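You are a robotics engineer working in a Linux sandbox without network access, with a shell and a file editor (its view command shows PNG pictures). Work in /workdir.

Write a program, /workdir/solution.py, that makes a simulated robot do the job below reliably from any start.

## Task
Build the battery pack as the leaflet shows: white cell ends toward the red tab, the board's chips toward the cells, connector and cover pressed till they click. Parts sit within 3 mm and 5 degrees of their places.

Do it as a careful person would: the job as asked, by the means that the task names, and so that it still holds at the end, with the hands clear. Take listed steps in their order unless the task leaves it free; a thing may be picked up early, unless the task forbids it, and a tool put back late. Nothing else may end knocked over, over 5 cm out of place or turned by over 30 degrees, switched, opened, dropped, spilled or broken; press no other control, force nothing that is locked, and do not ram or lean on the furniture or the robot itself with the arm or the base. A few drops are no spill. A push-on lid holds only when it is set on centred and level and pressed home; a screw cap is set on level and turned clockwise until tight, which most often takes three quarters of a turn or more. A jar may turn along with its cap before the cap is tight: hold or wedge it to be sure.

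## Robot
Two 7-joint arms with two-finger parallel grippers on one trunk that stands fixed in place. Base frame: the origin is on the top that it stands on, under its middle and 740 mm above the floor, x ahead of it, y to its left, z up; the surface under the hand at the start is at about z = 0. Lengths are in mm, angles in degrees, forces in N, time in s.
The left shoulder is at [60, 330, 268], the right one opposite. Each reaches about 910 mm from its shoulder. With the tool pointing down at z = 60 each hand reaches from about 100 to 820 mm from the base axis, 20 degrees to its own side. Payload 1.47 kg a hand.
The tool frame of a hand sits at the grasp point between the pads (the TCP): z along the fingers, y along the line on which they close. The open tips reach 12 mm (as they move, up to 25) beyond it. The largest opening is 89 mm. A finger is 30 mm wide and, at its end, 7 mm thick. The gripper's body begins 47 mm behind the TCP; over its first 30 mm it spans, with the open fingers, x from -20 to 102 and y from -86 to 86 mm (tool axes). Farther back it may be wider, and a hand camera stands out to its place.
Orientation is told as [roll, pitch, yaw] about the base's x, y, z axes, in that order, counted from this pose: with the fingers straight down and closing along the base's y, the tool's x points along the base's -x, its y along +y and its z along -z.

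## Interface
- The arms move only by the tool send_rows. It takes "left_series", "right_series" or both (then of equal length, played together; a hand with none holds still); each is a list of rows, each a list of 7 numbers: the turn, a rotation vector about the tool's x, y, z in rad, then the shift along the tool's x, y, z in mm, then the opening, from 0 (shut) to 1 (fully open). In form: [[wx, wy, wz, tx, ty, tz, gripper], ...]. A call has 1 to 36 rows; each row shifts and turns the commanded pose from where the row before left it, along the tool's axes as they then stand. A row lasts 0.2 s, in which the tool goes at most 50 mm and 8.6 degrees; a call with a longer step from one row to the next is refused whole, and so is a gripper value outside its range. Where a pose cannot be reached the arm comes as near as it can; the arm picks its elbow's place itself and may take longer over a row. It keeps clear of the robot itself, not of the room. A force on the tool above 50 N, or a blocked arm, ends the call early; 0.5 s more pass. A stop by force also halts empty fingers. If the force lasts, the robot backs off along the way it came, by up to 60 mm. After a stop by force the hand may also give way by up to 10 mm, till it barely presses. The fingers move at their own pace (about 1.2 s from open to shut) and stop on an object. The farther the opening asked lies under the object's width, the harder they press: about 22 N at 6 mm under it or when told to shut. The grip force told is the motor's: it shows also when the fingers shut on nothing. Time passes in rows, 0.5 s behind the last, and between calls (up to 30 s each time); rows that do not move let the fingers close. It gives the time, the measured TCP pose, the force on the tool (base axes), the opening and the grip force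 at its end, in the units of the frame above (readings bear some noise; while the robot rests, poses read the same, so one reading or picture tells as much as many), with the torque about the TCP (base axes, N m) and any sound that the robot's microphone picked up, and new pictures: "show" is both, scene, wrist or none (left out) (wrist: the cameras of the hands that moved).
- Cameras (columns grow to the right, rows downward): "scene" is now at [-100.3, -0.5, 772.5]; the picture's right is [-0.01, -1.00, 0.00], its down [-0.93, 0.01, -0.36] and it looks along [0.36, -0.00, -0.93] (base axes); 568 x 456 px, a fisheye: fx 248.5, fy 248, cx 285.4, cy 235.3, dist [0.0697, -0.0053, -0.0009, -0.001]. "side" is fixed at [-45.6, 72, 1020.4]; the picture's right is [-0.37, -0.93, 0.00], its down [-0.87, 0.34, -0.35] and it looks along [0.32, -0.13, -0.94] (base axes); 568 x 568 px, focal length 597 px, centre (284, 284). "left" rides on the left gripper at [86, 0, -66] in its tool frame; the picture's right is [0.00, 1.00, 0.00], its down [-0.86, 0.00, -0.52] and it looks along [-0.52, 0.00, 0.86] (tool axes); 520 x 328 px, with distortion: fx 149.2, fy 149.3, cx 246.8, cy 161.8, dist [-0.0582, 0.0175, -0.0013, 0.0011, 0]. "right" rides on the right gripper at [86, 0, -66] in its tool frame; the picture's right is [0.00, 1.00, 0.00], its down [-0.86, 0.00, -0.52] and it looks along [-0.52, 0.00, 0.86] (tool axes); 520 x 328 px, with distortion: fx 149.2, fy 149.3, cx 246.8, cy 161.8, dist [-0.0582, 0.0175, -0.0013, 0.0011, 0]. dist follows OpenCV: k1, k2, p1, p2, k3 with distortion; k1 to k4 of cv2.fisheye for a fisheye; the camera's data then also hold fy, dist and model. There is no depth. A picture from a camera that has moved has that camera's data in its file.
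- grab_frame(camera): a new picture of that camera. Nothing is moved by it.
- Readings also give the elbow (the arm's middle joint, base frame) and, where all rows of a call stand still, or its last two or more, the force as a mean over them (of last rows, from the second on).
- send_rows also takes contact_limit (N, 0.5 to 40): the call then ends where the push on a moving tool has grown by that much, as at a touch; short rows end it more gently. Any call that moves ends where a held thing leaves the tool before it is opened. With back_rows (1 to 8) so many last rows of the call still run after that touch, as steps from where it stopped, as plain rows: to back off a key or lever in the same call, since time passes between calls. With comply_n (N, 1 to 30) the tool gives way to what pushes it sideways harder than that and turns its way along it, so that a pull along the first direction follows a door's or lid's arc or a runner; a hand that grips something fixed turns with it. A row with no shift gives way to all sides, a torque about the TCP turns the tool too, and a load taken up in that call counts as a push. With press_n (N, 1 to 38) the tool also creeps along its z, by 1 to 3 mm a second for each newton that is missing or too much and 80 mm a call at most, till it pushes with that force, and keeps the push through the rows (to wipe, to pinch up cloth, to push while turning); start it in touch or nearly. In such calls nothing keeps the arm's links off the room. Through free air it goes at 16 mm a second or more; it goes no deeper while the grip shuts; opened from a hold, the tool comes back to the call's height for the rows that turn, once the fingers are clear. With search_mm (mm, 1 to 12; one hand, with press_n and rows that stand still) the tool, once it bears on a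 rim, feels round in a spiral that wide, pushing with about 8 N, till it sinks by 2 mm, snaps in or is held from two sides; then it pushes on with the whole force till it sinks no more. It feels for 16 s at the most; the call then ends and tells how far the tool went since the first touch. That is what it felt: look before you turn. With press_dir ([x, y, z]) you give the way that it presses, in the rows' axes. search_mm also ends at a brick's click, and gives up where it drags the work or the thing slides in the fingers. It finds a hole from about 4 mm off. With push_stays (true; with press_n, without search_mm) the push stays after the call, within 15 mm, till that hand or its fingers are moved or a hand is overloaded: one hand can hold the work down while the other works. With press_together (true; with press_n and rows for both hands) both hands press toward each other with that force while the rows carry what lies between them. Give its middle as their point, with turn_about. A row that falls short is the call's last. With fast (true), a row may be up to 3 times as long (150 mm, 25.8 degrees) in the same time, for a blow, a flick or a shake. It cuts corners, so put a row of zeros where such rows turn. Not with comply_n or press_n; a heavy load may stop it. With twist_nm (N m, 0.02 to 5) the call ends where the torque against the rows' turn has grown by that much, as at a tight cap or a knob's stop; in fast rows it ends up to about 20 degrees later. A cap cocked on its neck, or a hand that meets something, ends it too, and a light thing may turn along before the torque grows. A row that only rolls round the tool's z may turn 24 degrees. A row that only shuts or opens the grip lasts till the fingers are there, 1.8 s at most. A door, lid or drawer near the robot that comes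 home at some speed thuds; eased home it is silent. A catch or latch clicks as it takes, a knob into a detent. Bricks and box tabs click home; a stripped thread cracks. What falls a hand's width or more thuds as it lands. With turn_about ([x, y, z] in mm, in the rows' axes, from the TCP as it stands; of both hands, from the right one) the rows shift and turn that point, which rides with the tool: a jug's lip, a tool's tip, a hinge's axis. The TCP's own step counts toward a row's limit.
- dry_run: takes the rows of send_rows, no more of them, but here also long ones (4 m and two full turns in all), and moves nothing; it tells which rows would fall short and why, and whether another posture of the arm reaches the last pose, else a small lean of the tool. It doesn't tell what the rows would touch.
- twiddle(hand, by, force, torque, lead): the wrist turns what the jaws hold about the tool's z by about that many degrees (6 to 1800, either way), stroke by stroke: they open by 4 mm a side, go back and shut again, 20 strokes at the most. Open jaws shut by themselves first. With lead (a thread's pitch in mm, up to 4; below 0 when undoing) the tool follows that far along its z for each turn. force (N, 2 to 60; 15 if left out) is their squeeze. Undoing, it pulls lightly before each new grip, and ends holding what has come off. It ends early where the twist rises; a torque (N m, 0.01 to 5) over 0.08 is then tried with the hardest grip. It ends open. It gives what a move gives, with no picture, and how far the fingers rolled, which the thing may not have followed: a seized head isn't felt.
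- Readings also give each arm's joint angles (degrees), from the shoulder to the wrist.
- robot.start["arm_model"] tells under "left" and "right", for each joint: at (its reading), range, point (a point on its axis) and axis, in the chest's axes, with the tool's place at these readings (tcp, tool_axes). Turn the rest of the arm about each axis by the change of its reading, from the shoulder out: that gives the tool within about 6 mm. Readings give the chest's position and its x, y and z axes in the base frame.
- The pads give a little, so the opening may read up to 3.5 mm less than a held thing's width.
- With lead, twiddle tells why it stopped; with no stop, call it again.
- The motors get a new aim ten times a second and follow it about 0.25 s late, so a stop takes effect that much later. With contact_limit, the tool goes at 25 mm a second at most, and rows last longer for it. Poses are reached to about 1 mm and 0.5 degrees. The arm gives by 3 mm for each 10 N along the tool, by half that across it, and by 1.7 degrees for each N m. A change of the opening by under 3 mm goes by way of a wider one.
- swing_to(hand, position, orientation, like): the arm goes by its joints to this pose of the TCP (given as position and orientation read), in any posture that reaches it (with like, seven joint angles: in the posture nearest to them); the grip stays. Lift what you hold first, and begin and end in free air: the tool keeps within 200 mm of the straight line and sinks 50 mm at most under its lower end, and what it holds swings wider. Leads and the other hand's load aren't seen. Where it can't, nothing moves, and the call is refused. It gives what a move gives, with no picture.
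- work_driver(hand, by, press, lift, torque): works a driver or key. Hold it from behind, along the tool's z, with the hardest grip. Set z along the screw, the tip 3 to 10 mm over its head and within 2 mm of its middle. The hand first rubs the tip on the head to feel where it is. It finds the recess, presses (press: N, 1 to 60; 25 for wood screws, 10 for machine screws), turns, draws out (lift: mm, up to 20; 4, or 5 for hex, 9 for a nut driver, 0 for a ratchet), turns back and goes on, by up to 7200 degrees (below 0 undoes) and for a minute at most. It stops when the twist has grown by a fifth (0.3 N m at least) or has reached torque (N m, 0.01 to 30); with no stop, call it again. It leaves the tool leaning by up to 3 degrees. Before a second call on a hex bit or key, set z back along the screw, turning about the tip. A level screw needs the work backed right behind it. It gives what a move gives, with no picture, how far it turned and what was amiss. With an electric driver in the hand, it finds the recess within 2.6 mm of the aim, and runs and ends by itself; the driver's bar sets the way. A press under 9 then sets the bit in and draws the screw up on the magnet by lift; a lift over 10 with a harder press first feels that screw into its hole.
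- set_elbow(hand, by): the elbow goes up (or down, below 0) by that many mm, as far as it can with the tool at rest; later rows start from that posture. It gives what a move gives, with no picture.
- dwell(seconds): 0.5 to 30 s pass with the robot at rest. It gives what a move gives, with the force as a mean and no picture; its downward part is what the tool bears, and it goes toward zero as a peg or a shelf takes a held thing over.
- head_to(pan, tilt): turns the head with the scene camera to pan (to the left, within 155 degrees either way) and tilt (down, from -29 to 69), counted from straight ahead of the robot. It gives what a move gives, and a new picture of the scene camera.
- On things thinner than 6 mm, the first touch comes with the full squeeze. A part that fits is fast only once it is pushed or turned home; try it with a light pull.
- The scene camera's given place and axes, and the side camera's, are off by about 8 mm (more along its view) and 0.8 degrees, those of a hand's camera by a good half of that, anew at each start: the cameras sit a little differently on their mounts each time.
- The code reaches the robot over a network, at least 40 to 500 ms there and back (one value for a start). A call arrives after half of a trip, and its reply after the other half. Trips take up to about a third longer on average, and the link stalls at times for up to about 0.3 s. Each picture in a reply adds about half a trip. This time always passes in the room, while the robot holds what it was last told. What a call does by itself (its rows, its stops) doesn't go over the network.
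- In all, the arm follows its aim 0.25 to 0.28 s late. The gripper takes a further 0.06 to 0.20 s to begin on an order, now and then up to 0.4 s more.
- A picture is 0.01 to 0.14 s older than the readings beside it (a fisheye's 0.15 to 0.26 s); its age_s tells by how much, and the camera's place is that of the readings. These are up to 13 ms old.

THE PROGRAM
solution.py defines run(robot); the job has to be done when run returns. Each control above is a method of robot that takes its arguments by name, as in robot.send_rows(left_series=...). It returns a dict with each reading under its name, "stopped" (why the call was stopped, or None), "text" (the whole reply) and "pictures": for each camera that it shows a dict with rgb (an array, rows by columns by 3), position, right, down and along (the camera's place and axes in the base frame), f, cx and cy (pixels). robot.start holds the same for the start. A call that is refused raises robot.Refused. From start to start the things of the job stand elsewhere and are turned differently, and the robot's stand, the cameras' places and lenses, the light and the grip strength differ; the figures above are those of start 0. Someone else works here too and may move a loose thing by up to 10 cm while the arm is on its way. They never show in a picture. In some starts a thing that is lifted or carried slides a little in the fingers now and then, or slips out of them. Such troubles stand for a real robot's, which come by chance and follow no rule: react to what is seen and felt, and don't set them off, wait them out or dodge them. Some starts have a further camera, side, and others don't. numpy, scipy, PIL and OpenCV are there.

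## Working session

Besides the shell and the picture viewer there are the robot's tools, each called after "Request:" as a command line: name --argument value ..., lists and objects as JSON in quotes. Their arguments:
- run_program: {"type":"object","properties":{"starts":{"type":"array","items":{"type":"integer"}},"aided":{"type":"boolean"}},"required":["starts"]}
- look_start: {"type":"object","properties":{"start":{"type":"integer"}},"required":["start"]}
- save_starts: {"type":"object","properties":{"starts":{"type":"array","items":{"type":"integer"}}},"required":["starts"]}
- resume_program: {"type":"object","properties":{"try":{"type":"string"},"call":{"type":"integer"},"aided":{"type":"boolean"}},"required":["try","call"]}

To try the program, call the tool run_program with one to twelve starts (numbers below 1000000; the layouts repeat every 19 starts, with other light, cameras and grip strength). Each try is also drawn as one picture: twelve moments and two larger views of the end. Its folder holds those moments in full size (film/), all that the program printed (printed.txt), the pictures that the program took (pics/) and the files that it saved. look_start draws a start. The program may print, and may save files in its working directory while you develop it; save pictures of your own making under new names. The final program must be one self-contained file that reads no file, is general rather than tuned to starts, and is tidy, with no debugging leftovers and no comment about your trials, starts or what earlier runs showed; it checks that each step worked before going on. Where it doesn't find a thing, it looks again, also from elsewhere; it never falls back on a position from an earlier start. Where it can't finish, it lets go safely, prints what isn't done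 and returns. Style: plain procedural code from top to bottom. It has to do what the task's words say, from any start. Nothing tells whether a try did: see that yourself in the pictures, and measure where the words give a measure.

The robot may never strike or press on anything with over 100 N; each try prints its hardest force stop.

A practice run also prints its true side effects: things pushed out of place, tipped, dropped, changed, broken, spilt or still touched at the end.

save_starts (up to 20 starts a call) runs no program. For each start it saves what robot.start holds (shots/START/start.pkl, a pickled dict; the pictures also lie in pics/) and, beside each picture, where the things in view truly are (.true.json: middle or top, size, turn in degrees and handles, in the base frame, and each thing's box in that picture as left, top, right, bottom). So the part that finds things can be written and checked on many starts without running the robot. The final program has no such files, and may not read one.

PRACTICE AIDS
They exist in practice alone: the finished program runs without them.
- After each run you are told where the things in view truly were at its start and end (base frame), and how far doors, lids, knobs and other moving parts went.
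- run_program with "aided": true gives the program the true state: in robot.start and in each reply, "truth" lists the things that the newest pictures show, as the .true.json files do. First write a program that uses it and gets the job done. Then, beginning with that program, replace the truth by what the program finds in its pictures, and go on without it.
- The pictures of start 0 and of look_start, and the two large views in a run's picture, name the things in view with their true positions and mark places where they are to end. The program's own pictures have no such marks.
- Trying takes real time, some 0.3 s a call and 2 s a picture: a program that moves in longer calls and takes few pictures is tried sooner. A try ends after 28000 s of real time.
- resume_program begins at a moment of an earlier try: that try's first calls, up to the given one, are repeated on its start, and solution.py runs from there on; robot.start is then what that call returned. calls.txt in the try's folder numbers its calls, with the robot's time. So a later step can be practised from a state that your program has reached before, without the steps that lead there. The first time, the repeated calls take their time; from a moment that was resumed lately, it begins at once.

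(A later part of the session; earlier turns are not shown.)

```bash
cd /workdir/dev; cat src/c_see.py
```

```text
# ---------------------------------------------------------------- pictures

def project(view, points):
    """The column and row at which points are seen."""
    x, y, z = np.moveaxis(apply(inverse(view['pose']), points), -1, 0)
    lens, radius = view['lens'], np.hypot(x, y) + 1e-9
    k = lens['dist']
    if lens['model'] == 'fisheye':
        angle = np.arctan2(radius, z)
        x, y = np.array([x, y]) * angle * np.polyval([*k[::-1], 1], angle ** 2) / radius
    else:
        x, y = np.array([x, y]) / np.maximum(z, radius / 3)
        square = x * x + y * y
        scale = np.polyval([k[4], k[1], k[0], 1], square) + 2 * (k[2] * y + k[3] * x)
        x, y = x * scale + k[3] * square, y * scale + k[2] * square
    return np.stack([lens['f'] * x + lens['cx'], lens['fy'] * y + lens['cy']], -1)


def sample(view, image, points):
    """The values of an image at the places where points are seen."""
    pixels = project(view, points)
    return map_coordinates(image, [pixels[..., 1], pixels[..., 0]], order=1, mode='nearest')


def hidden(view, points, boxes=()):
    """Whether lines of sight miss the picture or the table, or meet the robot or one of the boxes."""
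    eye, pixels = view['pose'][:3, 3], project(view, points)
    rays = (points - eye) / np.linalg.norm(points - eye, axis=-1, keepdims=True) + 1e-9
    ground = eye[:2] - rays[..., :2] * eye[2] / np.minimum(rays[..., 2:], -1e-3)
    out = np.any((pixels < 3) | (pixels > np.array(view['rgb'].shape[1::-1]) - 4), -1)
    out |= np.any((ground < (ROOM['back'], ROOM['right'])) | (ground > (ROOM['front'], ROOM['left'])), -1)
    for *centre, radius in view['spheres']:
        out |= rays @ (centre - eye) > math.sqrt(max(np.sum((centre - eye) ** 2) - radius ** 2, 0))
    for pose, size in [*view['boxes'], *boxes]:
        local, start = rays @ pose[:3, :3], (pose[:3, 3] - eye) @ pose[:3, :3]
        half = np.sign(local) * np.array(size) / 2
        out |= np.maximum(((start - half) / local).max(-1), 0) < ((start + half) / local).min(-1)
    return out


def table_grid(xs, ys, z=0.):
    return np.stack(np.broadcast_arrays(np.array(xs)[:, None], np.array(ys), z), -1).astype(float)


def colour_layers(view):
    """For each colour, how sure it is that a pixel has it. Colours are judged against that of the table."""
    def ramp(values, low, high):
        return np.clip((values - low) / (high - low), 0, 1)

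    red, green, blue = np.moveaxis(np.log(cv2.GaussianBlur(view['rgb'], (0, 0), 0.6) + 8), -1, 0)
    tints = np.array([blue - red, green - (red + blue) / 2, (red + green + blue) / 3])
    points = table_grid(range(-50, 500, 15), range(-500, 500, 15))
    points = points[~hidden(view, points)]
    if len(points) > 150:
        values = np.array([sample(view, tint, points) for tint in tints])
        TINT[view['camera']] = np.median(values[:, values[0] > np.percentile(values[0], 75) - 0.2], 1)
    blueness, greenness, light = tints - TINT[view['camera']][:, None, None]
    layers = {'green': ramp(greenness, 0.12, 0.28), 'red': ramp(-blueness, 0.7, 1.0) * ramp(-greenness, 0.1, 0.25),
              'navy': ramp(blueness, 0.15, 0.35) * ramp(-light, 0.2, 0.5)}
    rest = np.clip(1 - sum(layers.values()), 0, 1)
    grey = rest * np.maximum(ramp(-blueness, 0.15, 0.3), ramp(-light, 1.0, 1.3))
    layers.update(table=rest - grey, pale=grey * ramp(light, -0.6, -0.25), dark=grey * ramp(-light, 0.25, 0.6))
    return layers


def view_of(camera, picture):
    """A picture with what is needed to measure in it: the camera's pose, what blocks its sight, the colours."""
    spheres = [(SHOULDER[0], side * SHOULDER[1], z, 70) for side in (1, -1) for z in range(0, 280, 45)]
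    spheres += [(x, side * SHOULDER[1], z, radius) for side in (1, -1) for x, z, radius in ((-15, 20, 35), (60, 300, 90))]
    spheres += [(-z / 8, 0, z, 62 if z < 150 else 45) for z in range(0, 400, 50)]
    boxes = []
    for hand in HANDS:
        centres, radii = arm_spheres(hand, posture_of(hand), width(hand))
        count = len(ARM_SPHERES) - 3 if hand == camera else len(radii)
        spheres += [(*centre, radius + 8) for centre, radius in zip(centres[0, :count], radii) if radius > 9]
        tip, half = tip_reach(width(hand)), width(hand) / 2
        boxes += [(tool(hand) @ shift(0, side * (half + y), tip - z), size) for side in (1, -1)
                  for y, z, size in ((5, 20, (34, 14, 44)), (14, 45, (36, 32, 40)), (28, 66, (46, 60, 40)))]
        boxes += [(tool(hand) @ shift(0, 0, -100), (80, 170, 108))]
        if hand in HELD:
            boxes += [(tool(hand) @ HELD[hand][1], np.add(SIZE[HELD[hand][0]['kind']], 5))]
    given = shift(*picture['position'])
    given[:3, :3] = Rotation.from_matrix(np.array([picture['right'], picture['down'], picture['along']]).T).as_matrix()
    carrier = tool(camera) if camera in HANDS else given
    MOUNT.setdefault(camera, inverse(carrier) @ given)
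    view = {'camera': camera, 'carrier': carrier, 'pose': carrier @ MOUNT[camera], 'lens': picture,
            'rgb': picture['rgb'].astype(np.float32), 'spheres': np.array(spheres), 'boxes': boxes}
    view['layers'] = colour_layers(view)
    return view


# ---------------------------------------------------------------- finding things roughly, by their colours

def layer(view, names):
    return sum(view['layers'][name] for name in names.split())


def stencil(patches, yaw, offsets):
    """The weights that each patch of a pattern, and the rim around them all, gives to a map of the table."""
    points, step = table_grid(offsets, offsets), offsets[1] - offsets[0]
    gaps = [box_gap(points, turn('z', yaw) @ shift(x, y), (length, breadth, 999))
            for _, _, x, y, length, breadth in patches]
    areas = [np.clip(0.5 - gap / step, 0, 1) for gap in gaps] + [np.abs(np.min(gaps, 0) - 10) < 5]
    return [(area / area.sum()).astype(np.float32) for area in areas]


def matches(view, kind, centre, radius, boxes):
    """Where a picture's colours fit the look of a kind of thing, the best place first.

    Each match has a score from -1 to 1, a pose, and whether the picture tells which way round the thing lies.
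    """
    patches, rim = LOOKS[kind]
    extent = max(math.hypot(abs(x) + length / 2, abs(y) + breadth / 2) for *_, x, y, length, breadth in patches)
    step = 4 if kind in FIXTURES else 2
    reach = int((extent + 15) / step)
    offsets = np.arange(-reach, reach + 1) * step
    ends = np.clip(np.add(centre, [[-radius], [radius]]), (ROOM['back'], ROOM['right']), (ROOM['front'], ROOM['left']))
    points = table_grid(*(np.arange(low + offsets[0], high + offsets[-1] + 1, step) for low, high in ends.T),
                        SIZE[kind][2] / 2)
    seen = ~hidden(view, points, boxes) / sum(weight for _, weight, *_ in [*patches, rim])
    maps = [(weight * (2 * sample(view, layer(view, names), points) - 1) * seen).astype(np.float32)
            for names, weight, *_ in [*patches, rim]]
    yaws = np.arange(-8, 9, 4) if kind == 'leaflet' else np.arange(0, 360, 4 if extent > 50 else 12)
    scores = np.array([sum(cv2.matchTemplate(colour, area, cv2.TM_CCORR)
                           for colour, area in zip(maps, stencil(patches, yaw, offsets))) for yaw in yaws])
    best, places, found = scores.max(0), points[reach:-reach, reach:-reach], []
    while best.max() > 0.3 and len(found) < (8 if kind == 'cell' else 3):
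        i, j = np.unravel_index(np.argmax(best), best.shape)
        k = np.argmax(scores[:, i, j])
        pose = level(*places[i, j], yaws[k])
        found.append((best[i, j], pose, best[i, j] > scores[k - len(yaws) // 2, i, j] + 0.06))
        best[box_gap(places, pose, SIZE[kind]) < 5] = -1
    return found


# ---------------------------------------------------------------- placing things exactly, by their outlines

def box_corners(pose, size):
    return apply(pose, np.array(list(itertools.product((-0.5, 0.5), repeat=3))) * size)


def outline(eye, corners):
    """Points on the outline of a convex solid as it is seen from an eye, and the outward directions there."""
    hull = ConvexHull(np.vstack([corners, eye]))
    points, normals = [np.zeros((0, 3))], [np.zeros((0, 3))]
    for face, normal in zip(hull.simplices, hull.equations[:, :3]):
        ends = corners[face[face < len(corners)]]
        if len(ends) == 2:
            points.append(np.linspace(*ends, max(int(math.dist(*ends) / 1.5), 1) + 2)[1:-1])
            normals.append(np.tile(normal, (len(points[-1]), 1)))
    return np.vstack(points), np.vstack(normals)


def sleeve_outline(eye, pose):
    """The same for the green sleeve of a cell: its two flanks and the near halves of its two rims."""
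    _, y, z = apply(inverse(pose), eye)
    around = np.r_[np.repeat((-1, 1), 30), np.tile(np.linspace(-0.6, 0.6, 12), 2)]
    angles = math.atan2(z, y) + around * math.acos(min(9 / math.hypot(y, z), 1))
    along = np.r_[np.tile(np.linspace(-30, 21, 30), 2), np.repeat((-32.5, 23.5), 12)]
    radial = np.c_[0 * angles, np.cos(angles), np.sin(angles)]
    points, normals = apply(pose, 9 * radial + np.outer(along, (1, 0, 0))), radial @ pose[:3, :3].T
    rims = np.cross(np.cross(np.outer(along[60:], pose[:3, 0]), normals[60:]), points[60:] - eye)
    normals[60:] = rims / np.linalg.norm(rims, axis=1, keepdims=True)
    return points, normals


def edge_marks(view, thing, reach, boxes):
    """Points of a thing's outline, each with the plane through the camera in which the picture shows it.

    The planes are scaled so that a point's distance from its plane comes out in pixels; NaN where no edge shows.
    """
    pose, eye, cell = thing['pose'], view['pose'][:3, 3], thing['kind'] == 'cell'
    own, points, normals = boxes_of(thing), [], []
    for i, box in enumerate(own[:2 if thing['kind'] == 'shell' else 1]):
        point, normal = sleeve_outline(eye, pose) if cell else outline(eye, box_corners(*box))
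        free = ~hidden(view, point, [(at, np.add(size, 3)) for at, size in own[:i] + own[i + 1:]] + boxes)
        points, normals = points + list(point[free]), normals + list(normal[free])
    if len(points) < 10:
        return np.zeros((0, 3)), np.zeros((0, 3))
    points, normals = np.array(points), np.array(normals)
    pixel = 1 / np.linalg.norm(project(view, points + normals) - project(view, points), axis=1)[:, None]
    reach = np.maximum(reach / pixel, 1.5)
    offsets = np.arange(-int(reach.max()) - 3, int(reach.max()) + 3.1, 0.25)
    line = points[:, None] + (offsets * pixel)[..., None] * normals[:, None]
    shade = gaussian_filter1d(sample(view, view['rgb'] @ ((1, -2, 1) if cell else (-1, 0, 1)), line), 2, order=1)
    behind = sample(view, layer(view, 'table pale dark' if cell else 'table'), line)
    change = np.roll(behind, -9, 1) - np.roll(behind, 9, 1)
    peaks = (shade > np.roll(shade, 1, 1)) & (shade >= np.roll(shade, -1, 1)) & (change > 0.5) & (abs(offsets) < reach)
    row, best = np.arange(len(points)), np.argmax(peaks * shade, 1).clip(1, len(offsets) - 2)
    before, peak, after = (shade[row, best + i] for i in (-1, 0, 1))
    offset = offsets[best] + 0.125 * (before - after) / np.minimum(before - 2 * peak + after, -1e-9)
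    offset[~peaks[row, best]] = np.nan
    rays = points - eye
    planes = normals / pixel - offset[:, None] * rays / np.sum(rays ** 2, 1)[:, None]
    return apply(inverse(pose), points), planes @ view['pose'][:3, :3]


def fit(views, thing, reaches, calibrate=False):
    """Shift and turn a thing on the table till its outline fits the pictures; the camera's mount, too, if asked.

    Tells for each picture the share of the outline that fits, and how many points hold the less certain direction.
    """
    def errors(change):
        change = np.r_[change, np.zeros(10 - len(change))]
        pose, mount = thing['pose'] @ level(*change[:2], 0, change[2]), twist(change[3:6], change[6:9])
        return [np.sum(apply(inverse(view['pose'] @ mount) @ pose, points) * planes, 1) + change[9]
                for view, (points, planes) in zip(views, marks)]

    boxes = screens(thing['kind'])
    for reach in reaches:
        marks = [edge_marks(view, thing, reach, boxes) for view in views]
        shown = np.isfinite(np.concatenate(errors([])))
        if shown.sum() < 10:
            return [0] * len(views), 0
        change = least_squares(lambda change: np.r_[np.concatenate(errors(change))[shown], change / 10],
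                               np.zeros(10 if calibrate else 3), loss='cauchy', f_scale=0.25 + reach / 10).x
        fitting = [np.abs(error) < 0.8 for error in errors(change)]
        thing['pose'] = thing['pose'] @ level(*change[:2], 0, change[2])
        for view in views if calibrate else ():
            view['pose'] = view['pose'] @ twist(change[3:6], change[6:9])
    normals = np.vstack([planes[fits] @ view['pose'][:2, :3].T for view, (_, planes), fits in zip(views, marks, fitting)])
    normals /= np.linalg.norm(normals, axis=1, keepdims=True)
    return [fits.sum() / max(len(fits), 1) for fits in fitting], np.linalg.eigvalsh(normals.T @ normals)[0]


# ---------------------------------------------------------------- keeping track of things

def forget(thing):
    THINGS[:] = [other for other in THINGS if other is not thing]


def screens(kind, margin=1.5):
    """The boxes of what may hide a kind of thing or be mistaken for it."""
    boxes = [box for thing in THINGS if thing['kind'] != kind for box in boxes_of(thing)
             if kind != 'cell' or thing['kind'] == 'leaflet' or box[1] is SIZE['cell']]
    return [(pose, np.add(size, 2 * margin)) for pose, size in boxes]


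def laid_down(view, kind, pose):
    """Slide a sighting along the line of sight till it rests on what lies there."""
    eye, place = view['pose'][:3, 3], pose[:3, 3]
    tops = [SIZE[thing['kind']][2] for thing in THINGS if kind not in FIXTURES and thing['kind'] in FIXTURES
            and box_gap(place, thing['pose'], (*SIZE[thing['kind']][:2], 99)) < 0]
    height = max(tops, default=0) + SIZE[kind][2] / 2
    return shift(*(eye - place) * (height - place[2]) / (eye[2] - place[2])) @ pose


def track(view, thing, reaches=(8, 4, 1)):
    """Fit a thing's outline near its known pose. Tells whether that worked; if not, the pose stays."""
    trial = dict(thing)
    shares, hold = fit([view], trial, reaches)
    if shares[0] > 0.5 and hold > 3:
        thing.update(pose=trial['pose'], rough=view['camera'] not in HANDS)
    return shares[0] > 0.5 and hold > 3


def notice(view, kind, centre, radius):
    """Bring what is known of a kind of thing in line with a picture. Returns the things that were placed exactly."""
    boxes, stale, exact = screens(kind), of_kind(kind), []
    for score, pose, decided in matches(view, kind, centre, radius, boxes):
        thing = min(stale, key=lambda thing: apart(thing['pose'], pose), default=None)
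        near = thing is not None and apart(thing['pose'], pose) < (20 if kind == 'cell' else 50)
        if near and not decided and thing['pose'][:3, 0] @ pose[:3, 0] < 0:
            pose = pose @ turn('z', 180)
        sighting = {'kind': kind, 'pose': laid_down(view, kind, pose), 'rough': True}
        fitted = track(view, sighting, (16, 8, 4, 1) if kind in FIXTURES else (8, 4, 1))
        if not fitted and score < 0.65:
            continue
        if thing is None or (kind == 'cell' and not near):
            THINGS.append(thing := sighting)
        elif fitted or not near or thing['rough']:
            thing.update(sighting)
        stale = [other for other in stale if other is not thing]
        exact += [thing] * bool(fitted)
        if kind != 'cell':
            break
    for thing in stale:
        points = apply(thing['pose'], np.linspace((-0.5, 0, 0), (0.5, 0, 0), 7) * SIZE[kind])
        if math.dist(thing['pose'][:2, 3], centre) < radius - 15 and not hidden(view, points, boxes).any():
            forget(thing)
    return exact


def measure_table(view):
    """Find the table's edges, erring inward; walls stand along the right one and the front one."""
    xs, ys = np.arange(-400, 1000, 4), np.arange(-1000, 1000, 4)
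    points = table_grid(xs, ys)
    blue = (sample(view, layer(view, 'table'), points) > 0.5) & ~hidden(view, points)
    blue = cv2.morphologyEx(blue.astype(np.uint8), cv2.MORPH_OPEN, np.ones((9, 9), np.uint8))
    xs, ys = xs[blue.sum(1) > 25], ys[blue.sum(0) > 20]
    ROOM.update(back=xs[0] + 20, front=xs[-1] - 20, right=ys[0] + 20, left=ys[-1] - 20)
```

```bash
cd /workdir/dev; cat src/d_plan.py; cat src/e_job.py
```

```text
# ---------------------------------------------------------------- planning

def approach(hand, pose, opening, skip=(), load=None):
    """The cost of coming down on a tool pose and the posture above it; None if it cannot be done."""
    spheres = hand_spheres(opening)
    points, radii = apply(pose, spheres[:, :3]), spheres[:, 3]
    if min(room_gap(points, radii).min(), body_gap(points, radii).min(), table_gap(points, radii, skip).min() + 1) < 0:
        return None
    postures = postures_for(hand, pose)
    postures = postures[in_range(postures)]
    postures = postures[np.argsort(strain(hand, postures))]
    for batch in (postures[:3], postures[3:40]):
        if not len(batch):
            break
        gaps = gaps_of(hand, batch, opening, load, skip=skip)
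        costs = strain(hand, batch) + np.maximum((15, 20, 0.8) - gaps, 0) @ (0.4, 0.5, 5)
        costs[np.any(gaps < (0, 0, -1), 1)] = np.inf
        for i in np.argsort(costs)[:3]:
            if costs[i] == np.inf or (len(batch) == 3 and gaps[i, 1] < 10):
                break
            above = nearest_posture(hand, at_height(pose, max(HOVER, pose[2, 3])), batch[i])
            if above is not None and np.abs(above - batch[i]).max() < 25:
                if np.all(gaps_of(hand, above, opening)[0, :2] > 0):
                    return costs[i], above
    return None


def grip_of(across, height, opening, lean=0, along=0, roll=0):
    """A grip from above, as the tool's pose in the thing's frame."""
    start, end = turn('z', across) @ shift(x=along), shift(z=height) @ DOWN
    return {'pose': start @ turn('x', roll) @ turn('y', lean) @ end, 'upright': start @ end, 'opening': opening,
            'cost': abs(lean) / 6 + abs(along) / 12 + abs(roll) / 5}


def fitting_grips(kind, leans=(0,)):
    """The grips with which a part can go to its seat."""
    across, height, opening = GRIP[kind][:3]
    return [grip_of(across + flip, height, opening, lean) for lean in leans for flip in (0, 180)]


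def fetching_grips(kind):
    """The grips with which a part can be put elsewhere on the table."""
    if kind != 'cell':
        return fitting_grips(kind)
    return fitting_grips(kind, (0, 20, -20, 40, -40)) + [
        grip_of(flip, 21.5, 28, lean, along, roll) for flip in (0, 180) for along in (0, 27, -27)
        for lean, roll in ((0, 0), (20, 0), (-20, 0), (40, 0), (-40, 0), (0, 12), (0, -12))]


def pick_ways(things, grips):
    """The ways to pick one of these things up, the best first."""
    ways = []
    for thing, hand, grip in itertools.product(things, HANDS, grips):
        found = approach(hand, thing['pose'] @ grip['pose'], grip['opening'], [thing])
        if found:
            cost = found[0] + grip['cost'] + (hand != NOW['hand'])
            ways.append({'thing': thing, 'hand': hand, 'grip': grip, 'above': found[1], 'cost': cost})
    return sorted(ways, key=lambda way: way['cost'])


def seat_way(hand, grip, seat, shell):
    """The best way to bring a part to its seat: the cost, the posture above it, the tool in the shell's frame."""
    kind, middle, yaws = seat
    ways = []
    for yaw in yaws:
        local = level(*middle, yaw) @ grip
        found = approach(hand, shell @ local, GRIP[kind][3], THINGS)
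        if found:
            ways.append((*found, local))
    return min(ways, key=lambda way: way[0], default=None)


def direct_way(things, seat, leans=(0,)):
    """The best way for one hand to take one of these things straight to the seat."""
    best = {'cost': math.inf}
    for way in pick_ways(things, fitting_grips(seat[0], leans)):
        if way['cost'] >= best['cost']:
            break
        found = seat_way(way['hand'], way['grip']['upright'], seat, of_kind('shell')[0]['pose'])
        if found and way['cost'] + found[0] < best['cost']:
            best = {**way, 'cost': way['cost'] + found[0]}
    return best


def shell_is_handy(pose):
    """Whether both hands reach the outermost seats of a shell at this pose with ease."""
    for seat, hand in itertools.product((SEATS[0], SEATS[3], SEATS[-2]), HANDS):
        found = seat_way(hand, fitting_grips(seat[0])[0]['pose'], seat, pose)
        if not found or found[0] > 9:
            return False
    return True


def free_spots(thing, margin):
    """Poses on the open table at which a thing has room, the nearest first."""
    size, pose = np.array(SIZE[thing['kind']]), thing['pose']
    rim = np.array([(x, y, 0) for x in np.linspace(-0.5, 0.5, int(size[0] / 20) + 3) * size[0]
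                    for y in np.linspace(-0.5, 0.5, 3) * size[1]])
    if thing['kind'] == 'shell':
        rim = np.vstack([rim, [(134, y, 0) for y in (-15, 15)], [(x, 47, 0) for x in (40, 60, 80)]])
    places = table_grid(range(180, 500, 20), range(-400, 401, 20), size[2] / 2).reshape(-1, 3)
    spots = []
    for yaw in range(-90, 91, 15 if thing['kind'] == 'shell' else 45):
        axes = turn('z', heading(pose[:3, 0]) + yaw)
        points = places[:, None] + apply(axes, rim)
        gaps = np.minimum(room_gap(points, 50), body_gap(points, 70))
        for other in THINGS:
            if other is not thing:
                for box in boxes_of(other):
                    gaps = np.minimum(gaps, box_gap(points, *box))
        spots += [(np.linalg.norm(place - pose[:3, 3]) + abs(yaw), shift(*place) @ axes)
                  for place in places[gaps.min(1) > margin]]
    return [spot for _, spot in sorted(spots, key=lambda pair: pair[0])]


def nearest_way(hand, choices, like):
    """Of some tool poses in free air, each with a cost of its own, the posture that is easiest to take."""
    ways = []
    for cost, pose in choices:
        found = approach(hand, pose, OPENING[hand], load=HELD.get(hand))
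        if found and found[0] < 12:
            ways.append((cost + found[0] + np.abs(found[1] - like).max() / 50, found[1]))
    return min(ways, key=lambda way: way[0], default=(0, None))[1]


def lookout(hand, point, distance):
    """A posture from which the hand's camera sees a point of the table from about this far, or None."""
    choices = []
    for yaw, lean in itertools.product(range(0, 360, 45), (0, 20)):
        pose = level(*point, 0, yaw) @ turn('y', lean) @ DOWN
        pose = pose @ shift(*-(MOUNT[hand][:3, 3] + distance * np.array([-0.34, 0, 0.94])))
        sight = np.linspace(apply(pose, MOUNT[hand][:3, 3]), (*point, 10), 12)
        if pose[2, 3] > 60 and body_gap(sight, 15).min() > 0:
            choices.append((lean / 20, pose))
    return nearest_way(hand, choices, posture_of(hand))


# ---------------------------------------------------------------- looking

def look(hand):
    move(hand, AIM[hand], show='wrist')
    return view_of(hand, NOW['reply']['pictures'][hand])


def survey():
    """Look over the table with the head's camera, and measure the table."""
    ROOM.update(back=-400, front=1000, right=-1000, left=1000)
    view = view_of('scene', call('head_to', pan=0, tilt=69)['pictures']['scene'])
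    measure_table(view)
    return view


def look_down_on(point):
    """A view of a point of the table from well above, by whichever hand can; None if neither can."""
    first = NOW['hand'] if HELD else 'left' if point[1] > 0 else 'right'
    for hand in [first] if HELD else [first, OTHER[first]]:
        posture = lookout(hand, point, 280)
        if posture is not None:
            with contextlib.suppress(Setback):
                use(hand)
                travel(hand, posture)
                return look(hand)
    return None


def missing(kind):
    """How many things of a kind are not accounted for."""
    count = sum(not thing['rough'] for thing in of_kind(kind)) + sum(thing['kind'] == kind for thing, _ in HELD.values())
    count += sum(part[0] == kind for load in LOAD.values() for part in load)
    return max(sum(seat[0] == kind for seat in SEATS), 1) - count


def search(kinds, near=None):
    """Look from place to place, first about where a thing last was, till nothing of these kinds is missing."""
    points = [(400, -80), (380, -350), (150, -440), (120, -130), (120, 130), (150, 440), (400, 350), (400, 80)]
    if near is not None:
        points = [near + offset for offset in ((0, 0), (-80, 0), (0, 100), (0, -100))] + sorted(
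            points, key=lambda point: math.dist(point, near))
    for point in points:
        wanted = [kind for kind in kinds if missing(kind) > 0]
        view = look_down_on(point) if wanted else None
        for kind in wanted if view else ():
            notice(view, kind, point, 250)


def the(kind):
    if not of_kind(kind):
        search([kind])
    if not of_kind(kind):
        raise Failure(f'the {kind} is not to be found')
    return of_kind(kind)[0]


def lose_sight(thing):
    """Look for a thing that is not where it was."""
    forget(thing)
    search([thing['kind']], thing['pose'][:2, 3])
    raise Setback(f'the {thing["kind"]} was not where it was last seen')


def look_closely(hand, thing):
    """Place a thing exactly, and what lies next to it."""
    view, kind, place = look(hand), thing['kind'], thing['pose'][:3, 3]
    for other in THINGS:
        if other is not thing and min(box_gap(place, *box) for box in boxes_of(other)) < 80:
            track(view, other, (4, 1))
    if kind in FIXTURES:
        found = track(view, thing)
    else:
        found = any(other is thing for other in notice(view, kind, place[:2], 130))
    if not found:
        lose_sight(thing)
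    return view


def watch_shell(hand, like):
    """Go to where the camera sees the whole shell, in a posture like the given one, and place the shell exactly."""
    shell = the('shell')
    stand = shell['pose'] @ shift(z=HOVER - 6)
    choices = [(0, stand @ turn('z', yaw) @ DOWN @ shift(-45)) for yaw in (90, -90)]
    choices += [(3, stand @ turn('z', yaw) @ DOWN @ shift(25, y)) for yaw in (0, 180) for y in (85, -85)]
    posture = nearest_way(hand, choices, like)
    carry(hand, like if posture is None else posture)
    return look_closely(hand, shell)


def calibrate(hand):
    """Find how the camera sits on the hand, from pictures of the shell from all sides."""
    use(hand)
    shell, postures = the('shell'), []
    for yaw, x, z, lean, roll in ((90, 45, 78, 0, 0), (45, 0, 130, 20, 0), (0, -30, 78, 0, 0), (315, 0, 90, 0, 20),
                                  (270, 0, 78, 0, 0), (225, 0, 130, 20, 0), (180, -30, 78, 0, 0), (135, 0, 90, 0, -20)):
        pose = shell['pose'] @ turn('z', yaw) @ shift(x, 0, z - 6) @ turn('y', lean) @ turn('x', roll) @ DOWN
        found = approach(hand, pose, OPENING[hand])
        postures += [found[1]] if found and found[0] < 7 else []
    views = []
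    for posture in sorted(postures, key=lambda posture: -posture[6] * np.sign(posture_of(hand)[6])):
        with contextlib.suppress(Setback):
            travel(hand, posture)
            views.append(look(hand))
    if len(views) < 4:
        raise Setback(f'the {hand} camera got too few pictures of the shell')
    trial = dict(shell)
    if min(fit(views, trial, (18, 12, 6, 3, 1, 1), calibrate=True)[0]) < 0.55:
        lose_sight(shell)
    shell.update(pose=trial['pose'], rough=False)
    MOUNT[hand] = inverse(views[0]['carrier']) @ views[0]['pose']


# ---------------------------------------------------------------- handling

def lower(hand, pose, limit):
    """Go down gently till the pose is reached or something pushes back. Tells how far from it the tool stopped."""
    move(hand, pose, step=3, contact_limit=limit)
    return apart(tool(hand), pose)


def press(hand, force):
    """Press down with a steady force. Tells the TCP's height then."""
    move(hand, AIM[hand], rest=4, press_n=force)
    AIM[hand] = at_height(AIM[hand], tool(hand)[2, 3])
    return tool(hand)[2, 3]


def check_held(hand):
    """Make sure that what the hand should hold is still there."""
    if hand in HELD:
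        thing, pose = HELD[hand]
        if width(hand) < max(np.abs(pose[1, :3]) @ SIZE[thing['kind']] - 6, 0.7):
            del HELD[hand]
            thing['pose'] = tool(hand) @ pose
            NOW['lost'] = thing
            raise Setback(f'the {thing["kind"]} is not in the hand')


def carry(hand, posture):
    try:
        travel(hand, posture)
    finally:
        check_held(hand)


def grip_and_lift(hand, thing, pose):
    """Shut the fingers on a thing that has this pose in the tool frame, and lift it."""
    set_opening(hand, 0)
    forget(thing)
    HELD[hand] = thing, pose
    check_held(hand)
    rise(hand, HOVER)
    check_held(hand)


def pick(way, upright=False):
    """Look at a thing from close by, grip it and lift it."""
    hand, thing, grip = way['hand'], way['thing'], way['grip']
    use(hand)
    set_opening(hand, grip['opening'])
    travel(hand, way['above'])
    before = thing['pose']
    if 'slot' in thing:
        look_closely(hand, the('holder'))
        thing['pose'] = the('holder')['pose'] @ level(*thing['slot'][1], thing['slot'][2])
    else:
        look_closely(hand, thing)
    pose = thing['pose'] @ grip['pose']
    if apart(before, thing['pose']) > 12 or np.linalg.norm(turn_between(before, thing['pose'])) > 15:
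        raise Setback(f'the {thing["kind"]} lies otherwise than it seemed')
    if approach(hand, pose, grip['opening'], [thing]) is None:
        raise Setback(f'there is no room for the fingers at the {thing["kind"]}')
    if not move(hand, shift(z=24) @ pose) or lower(hand, pose, 6) > 2.5:
        BARRED.append((hand, way['above']))
        raise Setback(f'the fingers did not get down to the {thing["kind"]}')
    if 'slot' in thing:
        LOAD['holder'].remove(thing['slot'])
    grip_and_lift(hand, thing, inverse(grip['upright' if upright else 'pose']))


def check_cell(hand):
    """See at which finger the white end of a held cell is."""
    view, (thing, pose) = look(hand), HELD[hand]
    check_held(hand)
    near = apply(tool(hand) @ pose, [0, 0, 0])
    near += 9 * (view['pose'][:3, 3] - near) / math.dist(view['pose'][:3, 3], near)
    along = np.outer(np.arange(24, 30), (tool(hand) @ pose)[:3, 0])
    if sample(view, layer(view, 'green'), near + along).sum() > sample(view, layer(view, 'green'), near - along).sum():
        HELD[hand] = thing, pose @ turn('z', 180)


def let_go(hand, opening):
    thing, pose = HELD.pop(hand)
    thing['pose'] = tool(hand) @ pose
    set_opening(hand, opening)
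    return thing


def spot_way(hand, thing, grip, opening, margin, suits=lambda spot: True):
    """A way to put a thing on a free spot that suits: the posture above it and the tool's pose there, or None."""
    for spot in free_spots(thing, margin)[:400]:
        found = approach(hand, spot @ grip, opening, [thing])
        if found and found[0] < 9 and suits(spot):
            return found[1], spot @ grip
    return None


def set_down(hand, spot, opening):
    """Carry the held thing to a spot and leave it there."""
    carry(hand, spot[0])
    move(hand, shift(z=18) @ spot[1])
    lower(hand, shift(z=-2) @ spot[1], 4)
    check_held(hand)
    thing = let_go(hand, opening)
    thing['pose'] = level(*thing['pose'][:2, 3], SIZE[thing['kind']][2] / 2, heading(thing['pose'][:3, 0]))
    thing.pop('slot', None)
    THINGS.append(thing)
    rise(hand, HOVER)


def put_aside(way, margin, suits):
    """Take a thing to a free spot of the table that suits. Tells whether there is one."""
    hand, grip = way['hand'], way['grip']
    spot = spot_way(hand, way['thing'], grip['pose'], grip['opening'], margin, suits)
    if spot:
        pick(way)
        set_down(hand, spot, grip['opening'])
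    return bool(spot)


def put_away(hand):
    """Lay down whatever the hand holds."""
    thing, pose = HELD[hand]
    thing['pose'], opening = tool(hand) @ pose, min(width(hand) + 12, 88)
    for margin in (30, 8):
        spot = spot_way(hand, thing, inverse(pose), opening, margin)
        if spot:
            return set_down(hand, spot, opening)
    raise Setback(f'there is no room to lay the {thing["kind"]} down')


# ---------------------------------------------------------------- building

def fetch(seat):
    """Get a part for a seat into a hand that can put it in; an awkward one is first put where that is easy."""
    kind = seat[0]
    things = of_kind(kind) + [{'kind': kind, 'pose': the('holder')['pose'] @ level(*slot[1], slot[2]), 'slot': slot}
                              for slot in LOAD['holder'] if slot[0] == kind]
    if not things:
        search([kind])
        raise Setback(f'no {kind} is at hand')
    way = direct_way(things, seat)
    if kind == 'cell' and way['cost'] > 6:
        way = direct_way(things, seat, (0, 15, -15, 30, -30, 45, -45))
    if way['cost'] > 14:
        for other in pick_ways([thing for thing in things if 'slot' not in thing], fetching_grips(kind))[:1]:
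            if other['cost'] < way['cost'] - 5 and put_aside(
                    other, 40, lambda spot: direct_way([{'kind': kind, 'pose': spot}], seat)['cost'] < 10):
                return
    if way['cost'] == math.inf:
        BARRED.clear()
        lose_sight(the('holder') if 'slot' in things[0] else things[0])
    pick(way, upright=True)
    if kind == 'cell':
        check_cell(way['hand'])


def lay_cell(hand, seat, pose):
    """Let a cell down between its plates as far as the fingers go, let it drop home and see that it lies right."""
    like = posture_of(hand)
    move(hand, shift(z=20) @ pose)
    if lower(hand, shift(z=12.3) @ pose, 6) > 4:
        raise Setback('something is in the way of the cell')
    check_held(hand)
    cell = let_go(hand, GRIP['cell'][3])
    rise(hand, HOVER)
    view = watch_shell(hand, like)
    home = cell['pose'] = the('shell')['pose'] @ shift(*seat[1])
    if not track(view, cell, (4, 1)) or apart(cell['pose'], home) > 3.5:
        NOW['lost'] = cell
        raise Setback('the cell did not drop into its bay')


def slot_in(hand, kind, pose, clicks):
    """Push the held part down into its seat, a little to the sides if it rides on a rim."""
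    for x, y in ((0, 0), (0, 1), (0, -1), (1.5, 0), (-1.5, 0), (3, 0), (-3, 0)):
        move(hand, shift(z=17) @ pose @ shift(x, y))
        check_held(hand)
        lower(hand, shift(z=-6) @ pose @ shift(x, y), 8)
        short = press(hand, 18 if kind == 'cover' else 6) - pose[2, 3]
        check_held(hand)
        if NOW['clicks'] > clicks or (kind != 'cover' and abs(short) < (3 if kind == 'connector' else 5)):
            return
        if short < 0:
            break
    raise Setback(f'the {kind} does not go into its seat')


def press_home(hand, seat, clicks):
    """Press on a part with shut fingers. Tells how far its top stands above where it should be, and if it holds."""
    kind, middle, _ = seat
    top = (the('shell')['pose'] @ shift(*middle))[2, 3] + SIZE[kind][2] / 2
    pose = at_height(AIM[hand], top + tip_reach(0))
    move(hand, shift(z=13) @ pose)
    set_opening(hand, 0)
    lower(hand, shift(z=-5) @ pose, 4)
    for force in (6, 14, 24, 34) if kind in ('connector', 'cover') else (5, 14):
        excess = press(hand, force) - pose[2, 3]
        home = NOW['clicks'] > clicks if kind in ('connector', 'cover') else excess < 1.5
        if home or not -2.5 < excess < 5:
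            break
    move(hand, shift(z=13) @ pose, step=5)
    return excess, home


def insert(hand, seat):
    """Look at the shell, put the held part into its seat and make sure that it is home."""
    kind, (thing, held), clicks = seat[0], HELD[hand], NOW['clicks']
    way = seat_way(hand, inverse(held), seat, the('shell')['pose'])
    if way is None:
        put_away(hand)
        raise Setback(f'the {hand} hand cannot put the {kind} in')
    watch_shell(hand, way[1])
    carry(hand, way[1])
    pose = the('shell')['pose'] @ way[2]
    move(hand, at_height(pose, HOVER))
    check_held(hand)
    if kind == 'cell':
        return lay_cell(hand, seat, pose)
    slot_in(hand, kind, pose, clicks)
    released = AIM[hand]
    let_go(hand, GRIP[kind][3])
    excess, home = press_home(hand, seat, clicks)
    if excess < -2.5:
        NOW['lost'] = thing
        raise Setback(f'the {kind} is not in its seat')
    if not home:
        set_opening(hand, GRIP[kind][3] + 3)
        lower(hand, released, 6)
        grip_and_lift(hand, thing, held)
        raise Setback(f'the {kind} did not go home')
    rise(hand, HOVER)


def fill(seat):
    """Fill one seat."""
    for _ in range(4):
        if HELD:
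            insert(next(iter(HELD)), seat)
            LOAD['shell'].append((*seat[:2], seat[2][0]))
            return
        fetch(seat)
    raise Setback(f'no {seat[0]} came to hand')


def recover():
    """After a setback, raise the hands and look for a part that got away."""
    for hand in HANDS:
        rise(hand, HOVER)
        check_held(hand)
    thing = NOW.pop('lost', None)
    if thing and 'slot' in thing and math.dist(thing['pose'][:2, 3], (the('holder')['pose'] @ shift(*thing['slot'][1]))[:2, 3]) < 10 and thing['pose'][2, 3] > 16:
        LOAD['holder'].append(thing['slot'])
    elif thing and thing['kind'] in LOOKS:
        search([thing['kind']], thing['pose'][:2, 3])


def persist(step, *arguments):
    """Do a step, and again after each setback; a part that keeps failing is laid down and taken anew."""
    for attempt in range(12):
        try:
            if attempt:
                recover()
            if attempt % 4 == 3 and HELD:
                put_away(next(iter(HELD)))
            return step(*arguments)
        except Setback as setback:
            reason = setback
    raise Failure(str(reason))


def park_both():
    for hand in HANDS:
        park(hand)


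def make_room():
    """Move the shell out onto the open table if the hands cannot work well where it lies."""
    shell = the('shell')
    if not shell_is_handy(shell['pose']):
        for way in pick_ways([shell], fitting_grips('shell'))[:2]:
            if put_aside(way, 12, shell_is_handy):
                break


def prepare():
    """Find out how the room and the things stand, and how the cameras sit."""
    survey()
    for hand in HANDS:
        view_of(hand, NOW['robot'].start['pictures'][hand])
    persist(park_both)
    view = survey()
    for kind in FIXTURES:
        notice(view, kind, (0, 0), 1000)
    search(['shell'], the('shell')['pose'][:2, 3])
    if not shell_is_handy(the('shell')['pose']):
        search(LOOKS)
        persist(make_room)
    for hand in HANDS:
        persist(calibrate, hand)
    for thing in THINGS:
        thing['rough'] = thing['kind'] != 'shell'
    search(LOOKS)


def run(robot):
    NOW.update(robot=robot, reply=robot.start, hand='right', clicks=0)
    LOAD.update(holder=list(SLOTS), shell=[])
    for hand in HANDS:
        AIM[hand], OPENING[hand] = tool(hand), 88.5
    try:
        prepare()
        for seat in SEATS:
            persist(fill, seat)
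    except Failure as failure:
        print(f'Stopped: {failure}. Not built in:', ', '.join(seat[0] for seat in SEATS[len(LOAD['shell']):]))
    for hand in HANDS:
        with contextlib.suppress(Setback):
            rise(hand, HOVER)
            if hand in HELD:
                put_away(hand)
            park(hand)
```

Request:
run_program --starts '[41,42,44]'

```text
start 41: the simulator could not run this start; take another

start 42: the simulator could not run this start; take another

start 44: the simulator could not run this start; take another
```

```bash
cd /workdir; ls -t runs | head -5; ls runs/$(ls -t runs | head -1) | head; df -h /workdir | tail -1; du -sh runs; free -m
```

```text
013_start27
013_start65
013_start46
012_start26
012_start29
001_scene.pkl
002_scene.pkl
calls.txt
film
film.png
log.txt
pics
printed.txt
probe.pkl
solution.py
/dev/vda        252G  2.5G   79G   3% /
971M	runs
               total        used        free      shared  buff/cache   available
Mem:            3987         346        3565          13         301        3641
Swap:              0           0           0
```

Request:
run_program --starts '[22]'

```text
start 22: the program crashed; ended at 453 s after 217 calls; force stops 0; side effects: none; picture: runs/015_start22/film.png
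truly, at the start (base frame, mm): battery shell middle [373.0, 4.0, 6.0], turned -94.0 degrees; battery cell middle [376.0, 186.0, 9.0], turned 174.0 degrees; battery cell middle [238.0, 154.0, 9.0], turned -108.0 degrees; battery cell middle [634.0, 347.0, 9.0], turned 134.0 degrees; battery cell middle [400.0, 433.0, 9.0], turned 55.0 degrees; battery cell middle [295.0, 37.0, 9.0], turned 83.0 degrees; battery cell middle [528.0, 318.0, 9.0], turned -172.0 degrees; contact plate middle [287.0, -195.0, 13.0], turned -108.0 degrees; contact plate middle [275.0, -233.0, 13.0], turned -108.0 degrees; contact plate middle [262.0, -271.0, 13.0], turned -108.0 degrees; contact plate middle [250.0, -309.0, 13.0], turned -108.0 degrees; protection board middle [330.0, -272.0, 13.0], turned -108.0 degrees; connector block middle [539.0, -230.0, 8.0], turned -50.0 degrees; battery cover middle [470.0, 42.0, 10.0], turned -92.0 degrees; ribbed cell holder middle [370.0, 302.0, 4.0], turned -90.0 degrees; leaflet middle [618.0, 30.0, 133.0], turned -91.0 degrees
truly, at the end (base frame, mm): battery shell middle [375.0, 3.0, 6.0], turned -94.0 degrees; battery cell middle [376.0, 186.0, 9.0], turned 174.0 degrees; battery cell middle [238.0, 154.0, 9.0], turned -108.0 degrees; battery cell middle [634.0, 347.0, 9.0], turned 134.0 degrees; battery cell middle [400.0, 433.0, 9.0], turned 55.0 degrees; battery cell middle [295.0, 37.0, 9.0], turned 83.0 degrees; battery cell middle [528.0, 318.0, 9.0], turned -172.0 degrees; contact plate middle [279.0, -34.0, 9.0], turned -110.0 degrees; contact plate middle [371.0, 122.0, 12.0], turned 86.0 degrees; contact plate middle [296.0, 144.0, 9.0], turned -138.0 degrees; contact plate middle [250.0, -310.0, 13.0], turned -108.0 degrees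; protection board middle [330.0, -272.0, 13.0], turned -108.0 degrees; connector block middle [539.0, -230.0, 8.0], turned -50.0 degrees; battery cover middle [470.0, 42.0, 10.0], turned -92.0 degrees; ribbed cell holder middle [370.0, 302.0, 4.0], turned -90.0 degrees; leaflet middle [618.0, 30.0, 133.0], turned -91.0 degrees
Traceback (most recent call last):
  File "solution.py", line 1313, in run
    persist(fill, seat)
    ~~~~~~~^^^^^^^^^^^^
  File "solution.py", line 1265, in persist
    return step(*arguments)
  File "solution.py", line 1368, in g
    r=f(*a,**k); log(name,show(r,*a,**k)); return r
  File "solution.py", line 1241, in fill
    fetch(seat)
    ~~~~~^^^^^^
  File "solution.py", line 1152, in fetch
    pick(way, upright=True)
    ~~~~^^^^^^^^^^^^^^^^^^^
  File "solution.py", line 1373, in g
    log(name,show(*a,**k)); return f(*a,**k)
                                   ~^^^^^^^^
  File "solution.py", line 1056, in pick
    look_closely(hand, thing)
    ~~~~~~~~~~~~^^^^^^^^^^^^^
  File "solution.py", line 962, in look_closely
    found = any(other is thing for other in notice(view, kind, place[:2], 130))
                                            ~~~~~~^^^^^^^^^^^^^^^^^^^^^^^^^^^^
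  File "solution.py", line 719, in notice
    for score, pose, decided in matches(view, kind, centre, radius, boxes):
                                ~~~~~~~^^^^^^^^^^^^^^^^^^^^^^^^^^^^^^^^^^^
  File "solution.py", line 571, in matches
    patches, rim = LOOKS[kind]
                   ~~~~~^^^^^^
KeyError: 'plate'
```

```bash
cd /workdir; cut -c1-170 runs/015_start22/log.txt | head -90
```

```text
   1.5 measure_table {'back': -48, 'front': 728, 'right': -564, 'left': 648}
   8.6 measure_table {'back': -48, 'front': 728, 'right': -568, 'left': 648}
   8.6     fit #4 leaflet (537.9 27.1 0.0|-1.2) d (1.9 -4.9 0.0|-1.2) [86] 50
   8.6     fit #4 shell (374.4 8.1 6.0|-93.8) d (4.0 -1.2 0.0|2.2) [92] 57
   8.6     fit #4 cover (480.7 37.8 9.5|88.4) d (-2.4 3.3 0.0|0.4) [78] 87
   8.6     fit #4 holder (304.1 -265.8 2.0|-107.6) d (-0.9 -4.3 0.0|0.4) [81] 154
   8.6     fit #4 rack (380.2 298.9 2.0|90.3) d (-1.1 -0.1 0.0|-1.7) [99] 188
  22.0   swing off 5.031658777309957 [ 46.8  -1.9   0.  124.3   0.   57.6 -88.2] [ 41.8  -1.9   5.  124.4   0.2  57.4 -88.3] None
  23.3     fit #5 shell (361.7 10.7 6.0|-93.4) d (3.4 1.4 0.0|-1.4) [95] 62
  23.3 search {} sh(362,11)
  52.1   swing off 5.7208271530219434 [ 71.2   8.7 -15.  124.4 -21.2  54.3 118.1] [ 65.7   8.7  -9.3 124.2 -22.3  54.7 118.9] None
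  56.4     fit #13 shell (363.2 13.0 6.0|-94.0) d (-2.3 1.4 0.0|-0.7) [80 97 98 95 96 87 93 90] 434
  69.2   swing off 4.680507183440255 [133.8  -1.1 -88.  151.8   0.3   8.3 -93.6] [130.    0.  -83.3 151.7   4.4   8.5 -96.5] None
  77.1   swing off 7.461184643038678 [ 54.   -7.   -8.1 150.4   0.4  16.6  -3.6] [ 46.8  -6.9  -0.6 150.5   3.2  16.3  -5.8] None
  85.0   swing off 18.980507183440267 [133.8  -1.1 -88.  151.8   0.3   8.3  86.4] [116.    0.2 -69.  151.6   6.9   8.5  81.1] None
  95.8     fit #21 shell (363.1 13.1 6.0|-94.0) d (-0.1 -0.0 0.0|0.1) [96 93 91 95 76 94 96 98] 453
 105.7     fit #22 leaflet (527.0 181.7 0.0|-1.6) d (-3.8 11.5 0.0|2.4) [56] 0
 105.7     fit #22 leaflet (466.0 29.0 0.0|-14.7) d (-25.2 79.3 0.0|-22.7) [17] 0
 105.7     fit #22 cover (470.0 41.8 9.5|88.2) d (-4.2 -0.2 0.0|0.2) [96] 67
 105.7     fit #22 holder (292.2 -259.4 2.0|-107.9) d (-3.1 1.3 0.0|0.1) [100] 154
 105.7     fit #22 rack (282.0 -251.1 2.0|72.1) d (5.3 5.9 0.0|0.1) [0] 0
 105.7     fit #22 cell (292.7 35.8 9.0|85.2) d (-4.3 0.9 0.0|1.2) [79] 15
 105.7     fit #22 cell (236.7 156.7 9.0|-102.0) d (5.4 0.4 0.0|6.0) [54] 11
 105.7     fit #22 connector (522.8 -159.4 8.0|88.6) d (-1.4 -0.9 0.0|4.6) [71] 12
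 117.1     fit #23 leaflet (520.7 -65.9 0.0|-1.6) d (-1.3 34.1 0.0|-1.6) [60] 0
 117.1     fit #23 rack (275.3 -258.3 2.0|72.0) d (-5.4 9.5 0.0|-0.0) [0] 0
 125.1     fit #24 rack (302.6 -268.0 2.0|71.5) d (-6.9 -4.9 0.0|-0.5) [0] 0
 131.8     fit #25 rack (270.6 -247.4 2.0|72.1) d (6.6 20.5 0.0|0.1) [0] 0
 141.4     fit #26 cell (237.9 157.2 9.0|-108.0) d (-1.1 -0.5 0.0|0.0) [83] 12
 148.8     fit #27 leaflet (301.4 182.2 0.0|0.2) d (9.9 -7.1 0.0|4.2) [51] 2
 148.8     fit #27 rack (370.8 301.6 2.0|90.3) d (3.6 1.1 0.0|-1.7) [100] 183
 148.8     fit #27 cell (379.1 183.0 9.0|168.9) d (-0.6 7.0 0.0|0.9) [60] 12
 148.8     fit #27 cell (390.0 417.8 9.0|-125.9) d (0.2 0.1 0.0|-17.9) [50] 0
 157.2     fit #28 leaflet (526.0 116.6 0.0|-1.2) d (-0.3 4.6 0.0|2.8) [67] 3
 157.2     fit #28 cell (528.1 317.9 9.0|-171.6) d (3.8 -0.7 0.0|-3.6) [83] 11
 157.2     fit #28 cell (376.7 183.9 9.0|174.9) d (-0.7 0.1 0.0|-5.1) [85] 12
 157.2     fit #28 cell (397.9 431.3 9.0|54.4) d (-0.7 -0.3 0.0|-5.6) [85] 12
 157.2     fit #28 cell (237.0 157.1 9.0|-110.9) d (-9.5 0.0 0.0|-2.9) [83] 13
 157.2     fit #28 cell (636.3 346.0 9.0|134.0) d (2.8 -2.9 0.0|2.0) [80] 8
 157.2     fit #28 cell (361.4 185.6 9.0|174.1) d (-6.4 13.7 0.0|54.1) [51] 0
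 157.2     fit #28 cell (399.3 175.3 9.0|-59.1) d (-6.7 3.1 0.0|0.9) [16] 4
 165.3     fit #29 leaflet (522.3 -1.7 0.0|-1.3) d (0.3 52.3 0.0|-1.3) [82] 3
 165.3 search {} le(522,-2) sh(363,13) co(470,42) ho(292,-259) ra(371,302) ce(293,36) ce(237,157) co(523,-159) ce(377,184) ce(528,318) ce(398,431) ce(636,346)
 165.3 pick plate left cost 0.0 grip 0.0 (265.1 -271.7 13.0|-17.9) [71.2 41.3  0.  82.9 -0.  55.8 53.3]
 174.3     fit #30 holder (292.1 -259.7 2.0|-107.8) d (0.3 0.0 0.0|0.1) [100] 152
 178.5 lower z 36.3 of 36.0 False
 187.0     fit #31 cover (469.4 42.6 9.5|88.5) d (0.8 0.7 0.0|0.3) [84] 1
 187.0     fit #31 cell (294.2 34.9 9.0|82.4) d (-0.8 -1.6 0.0|-2.8) [100] 12
 187.0     fit #31 shell (363.2 13.0 6.0|-93.9) d (0.0 0.1 0.0|0.0) [87] 57
 189.2   swing off 8.900000000000277 [ 33.7  -3.    0.  148.4   0.   34.5  29.8] [ 42.4  -3.2  -8.9 148.7  -0.6  34.1  30.2] None
 193.8 lower z 43.6 of 29.0 True
 195.9 press 6 N -> z 43.5 F [0.5, 2.2, 5.1]
 197.1   move err 3.0 d 9 [ 42.2   3.1  -8.3 149.3   0.7  27.7  29.4] [ 42.3   1.9  -8.2 149.4   0.2  28.7  30. ]
 199.0 lower z 43.7 of 29.0 True
 200.9 press 6 N -> z 43.5 F [-1.4, -1.1, 4.8]
 202.2   move err 2.5 d 9 [ 42.    3.2  -8.  149.1   1.4  27.8  28.9] [ 41.8   1.8  -8.2 149.4   0.6  28.9  29.2]
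 203.9 lower z 43.3 of 29.0 True
 205.9 press 6 N -> z 43.1 F [-0.2, 1.0, 6.2]
 207.1   move err 2.7 d 9 [ 41.7   3.1  -8.  149.3   1.2  27.8  28.7] [ 41.7   2.1  -8.  149.1   0.6  29.   29.3]
 208.9 lower z 43.5 of 29.0 True
 211.0 press 6 N -> z 43.4 F [0.1, 0.6, 4.9]
 214.1 lower z 43.4 of 29.0 True
 216.1 press 6 N -> z 43.2 F [-0.4, -0.4, 6.5]
 217.2   move err 3.0 d 10 [ 41.5   3.   -7.5 149.4   1.1  27.7  29.2] [ 41.2   2.4  -7.7 148.8   0.7  28.9  29.1]
 219.1 lower z 43.2 of 29.0 True
 221.1 press 6 N -> z 41.1 F [-0.1, 0.2, 2.8]
 224.3 lower z 43.4 of 29.0 True
 226.3 press 6 N -> z 43.2 F [-1.1, 0.6, 5.9]
 226.3 SETBACK the plate does not go into its seat #31
 227.8   move err 3.3 d 12 [ 41.1   2.8  -7.1 149.8   0.9  27.3  29.2] [ 41.    0.8  -7.2 150.    0.1  29.   29.7]
 229.2   move err 3.2 d 23 [ 41.    0.8  -7.2 150.    0.1  29.   29.7] [ 40.8  -3.2  -7.  149.3  -0.8  33.7  30.5]
 233.6     fit #32 cover (469.4 41.9 9.5|88.5) d (0.2 0.7 0.0|0.3) [83] 1
 233.6     fit #32 cell (294.3 34.9 9.0|82.4) d (0.0 -0.1 0.0|-0.1) [100] 12
 233.6     fit #32 shell (362.7 12.1 6.0|-93.7) d (0.9 -0.4 0.0|0.3) [87] 56
 236.5   swing off 5.376187653493524 [ 33.7  -3.    0.  148.4   0.   34.5  29.8] [ 39.1  -2.9  -5.3 148.5  -0.6  34.2  30.3] None
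 242.1 lower z 42.7 of 29.0 True
 244.1 press 6 N -> z 42.5 F [0.8, -0.3, 4.3]
 245.2   move err 3.0 d 10 [ 38.8   3.2  -4.8 149.6   0.7  27.   29.9] [ 38.7   2.   -4.7 149.2   0.8  29.1  29.6]
 247.2 lower z 42.3 of 29.0 True
 249.2 press 6 N -> z 42.1 F [0.5, 1.9, 7.5]
 250.3   move err 2.8 d 10 [ 38.6   3.5  -4.5 149.    1.2  27.9  29.1] [ 38.4   1.8  -4.7 149.5   0.4  28.6  29.5]
 252.3 lower z 42.4 of 29.0 True
 254.3 press 6 N -> z 42.2 F [-0.2, 0.5, 6.6]
 255.5   move err 3.0 d 10 [ 38.4   3.2  -4.5 149.5   0.8  27.3  29.4] [ 38.3   1.9  -4.5 149.4   0.3  28.8  30.1]
 257.5 lower z 41.9 of 29.0 True
 259.5 press 6 N -> z 41.3 F [0.5, 0.4, 5.6]
 260.6   move err 3.1 d 11 [ 38.2   3.6  -4.2 149.2   0.9  27.2  29.9] [ 38.3   1.5  -4.2 150.1  -0.2  28.2  30.5]
 262.7 lower z 41.7 of 29.0 True
 264.6 press 6 N -> z 41.4 F [0.4, 1.3, 4.7]
 265.8   move err 3.3 d 11 [ 38.1   3.2  -4.  149.8   0.3  27.   30. ] [ 37.8   2.5  -4.1 148.6   0.8  29.4  29.3]
```

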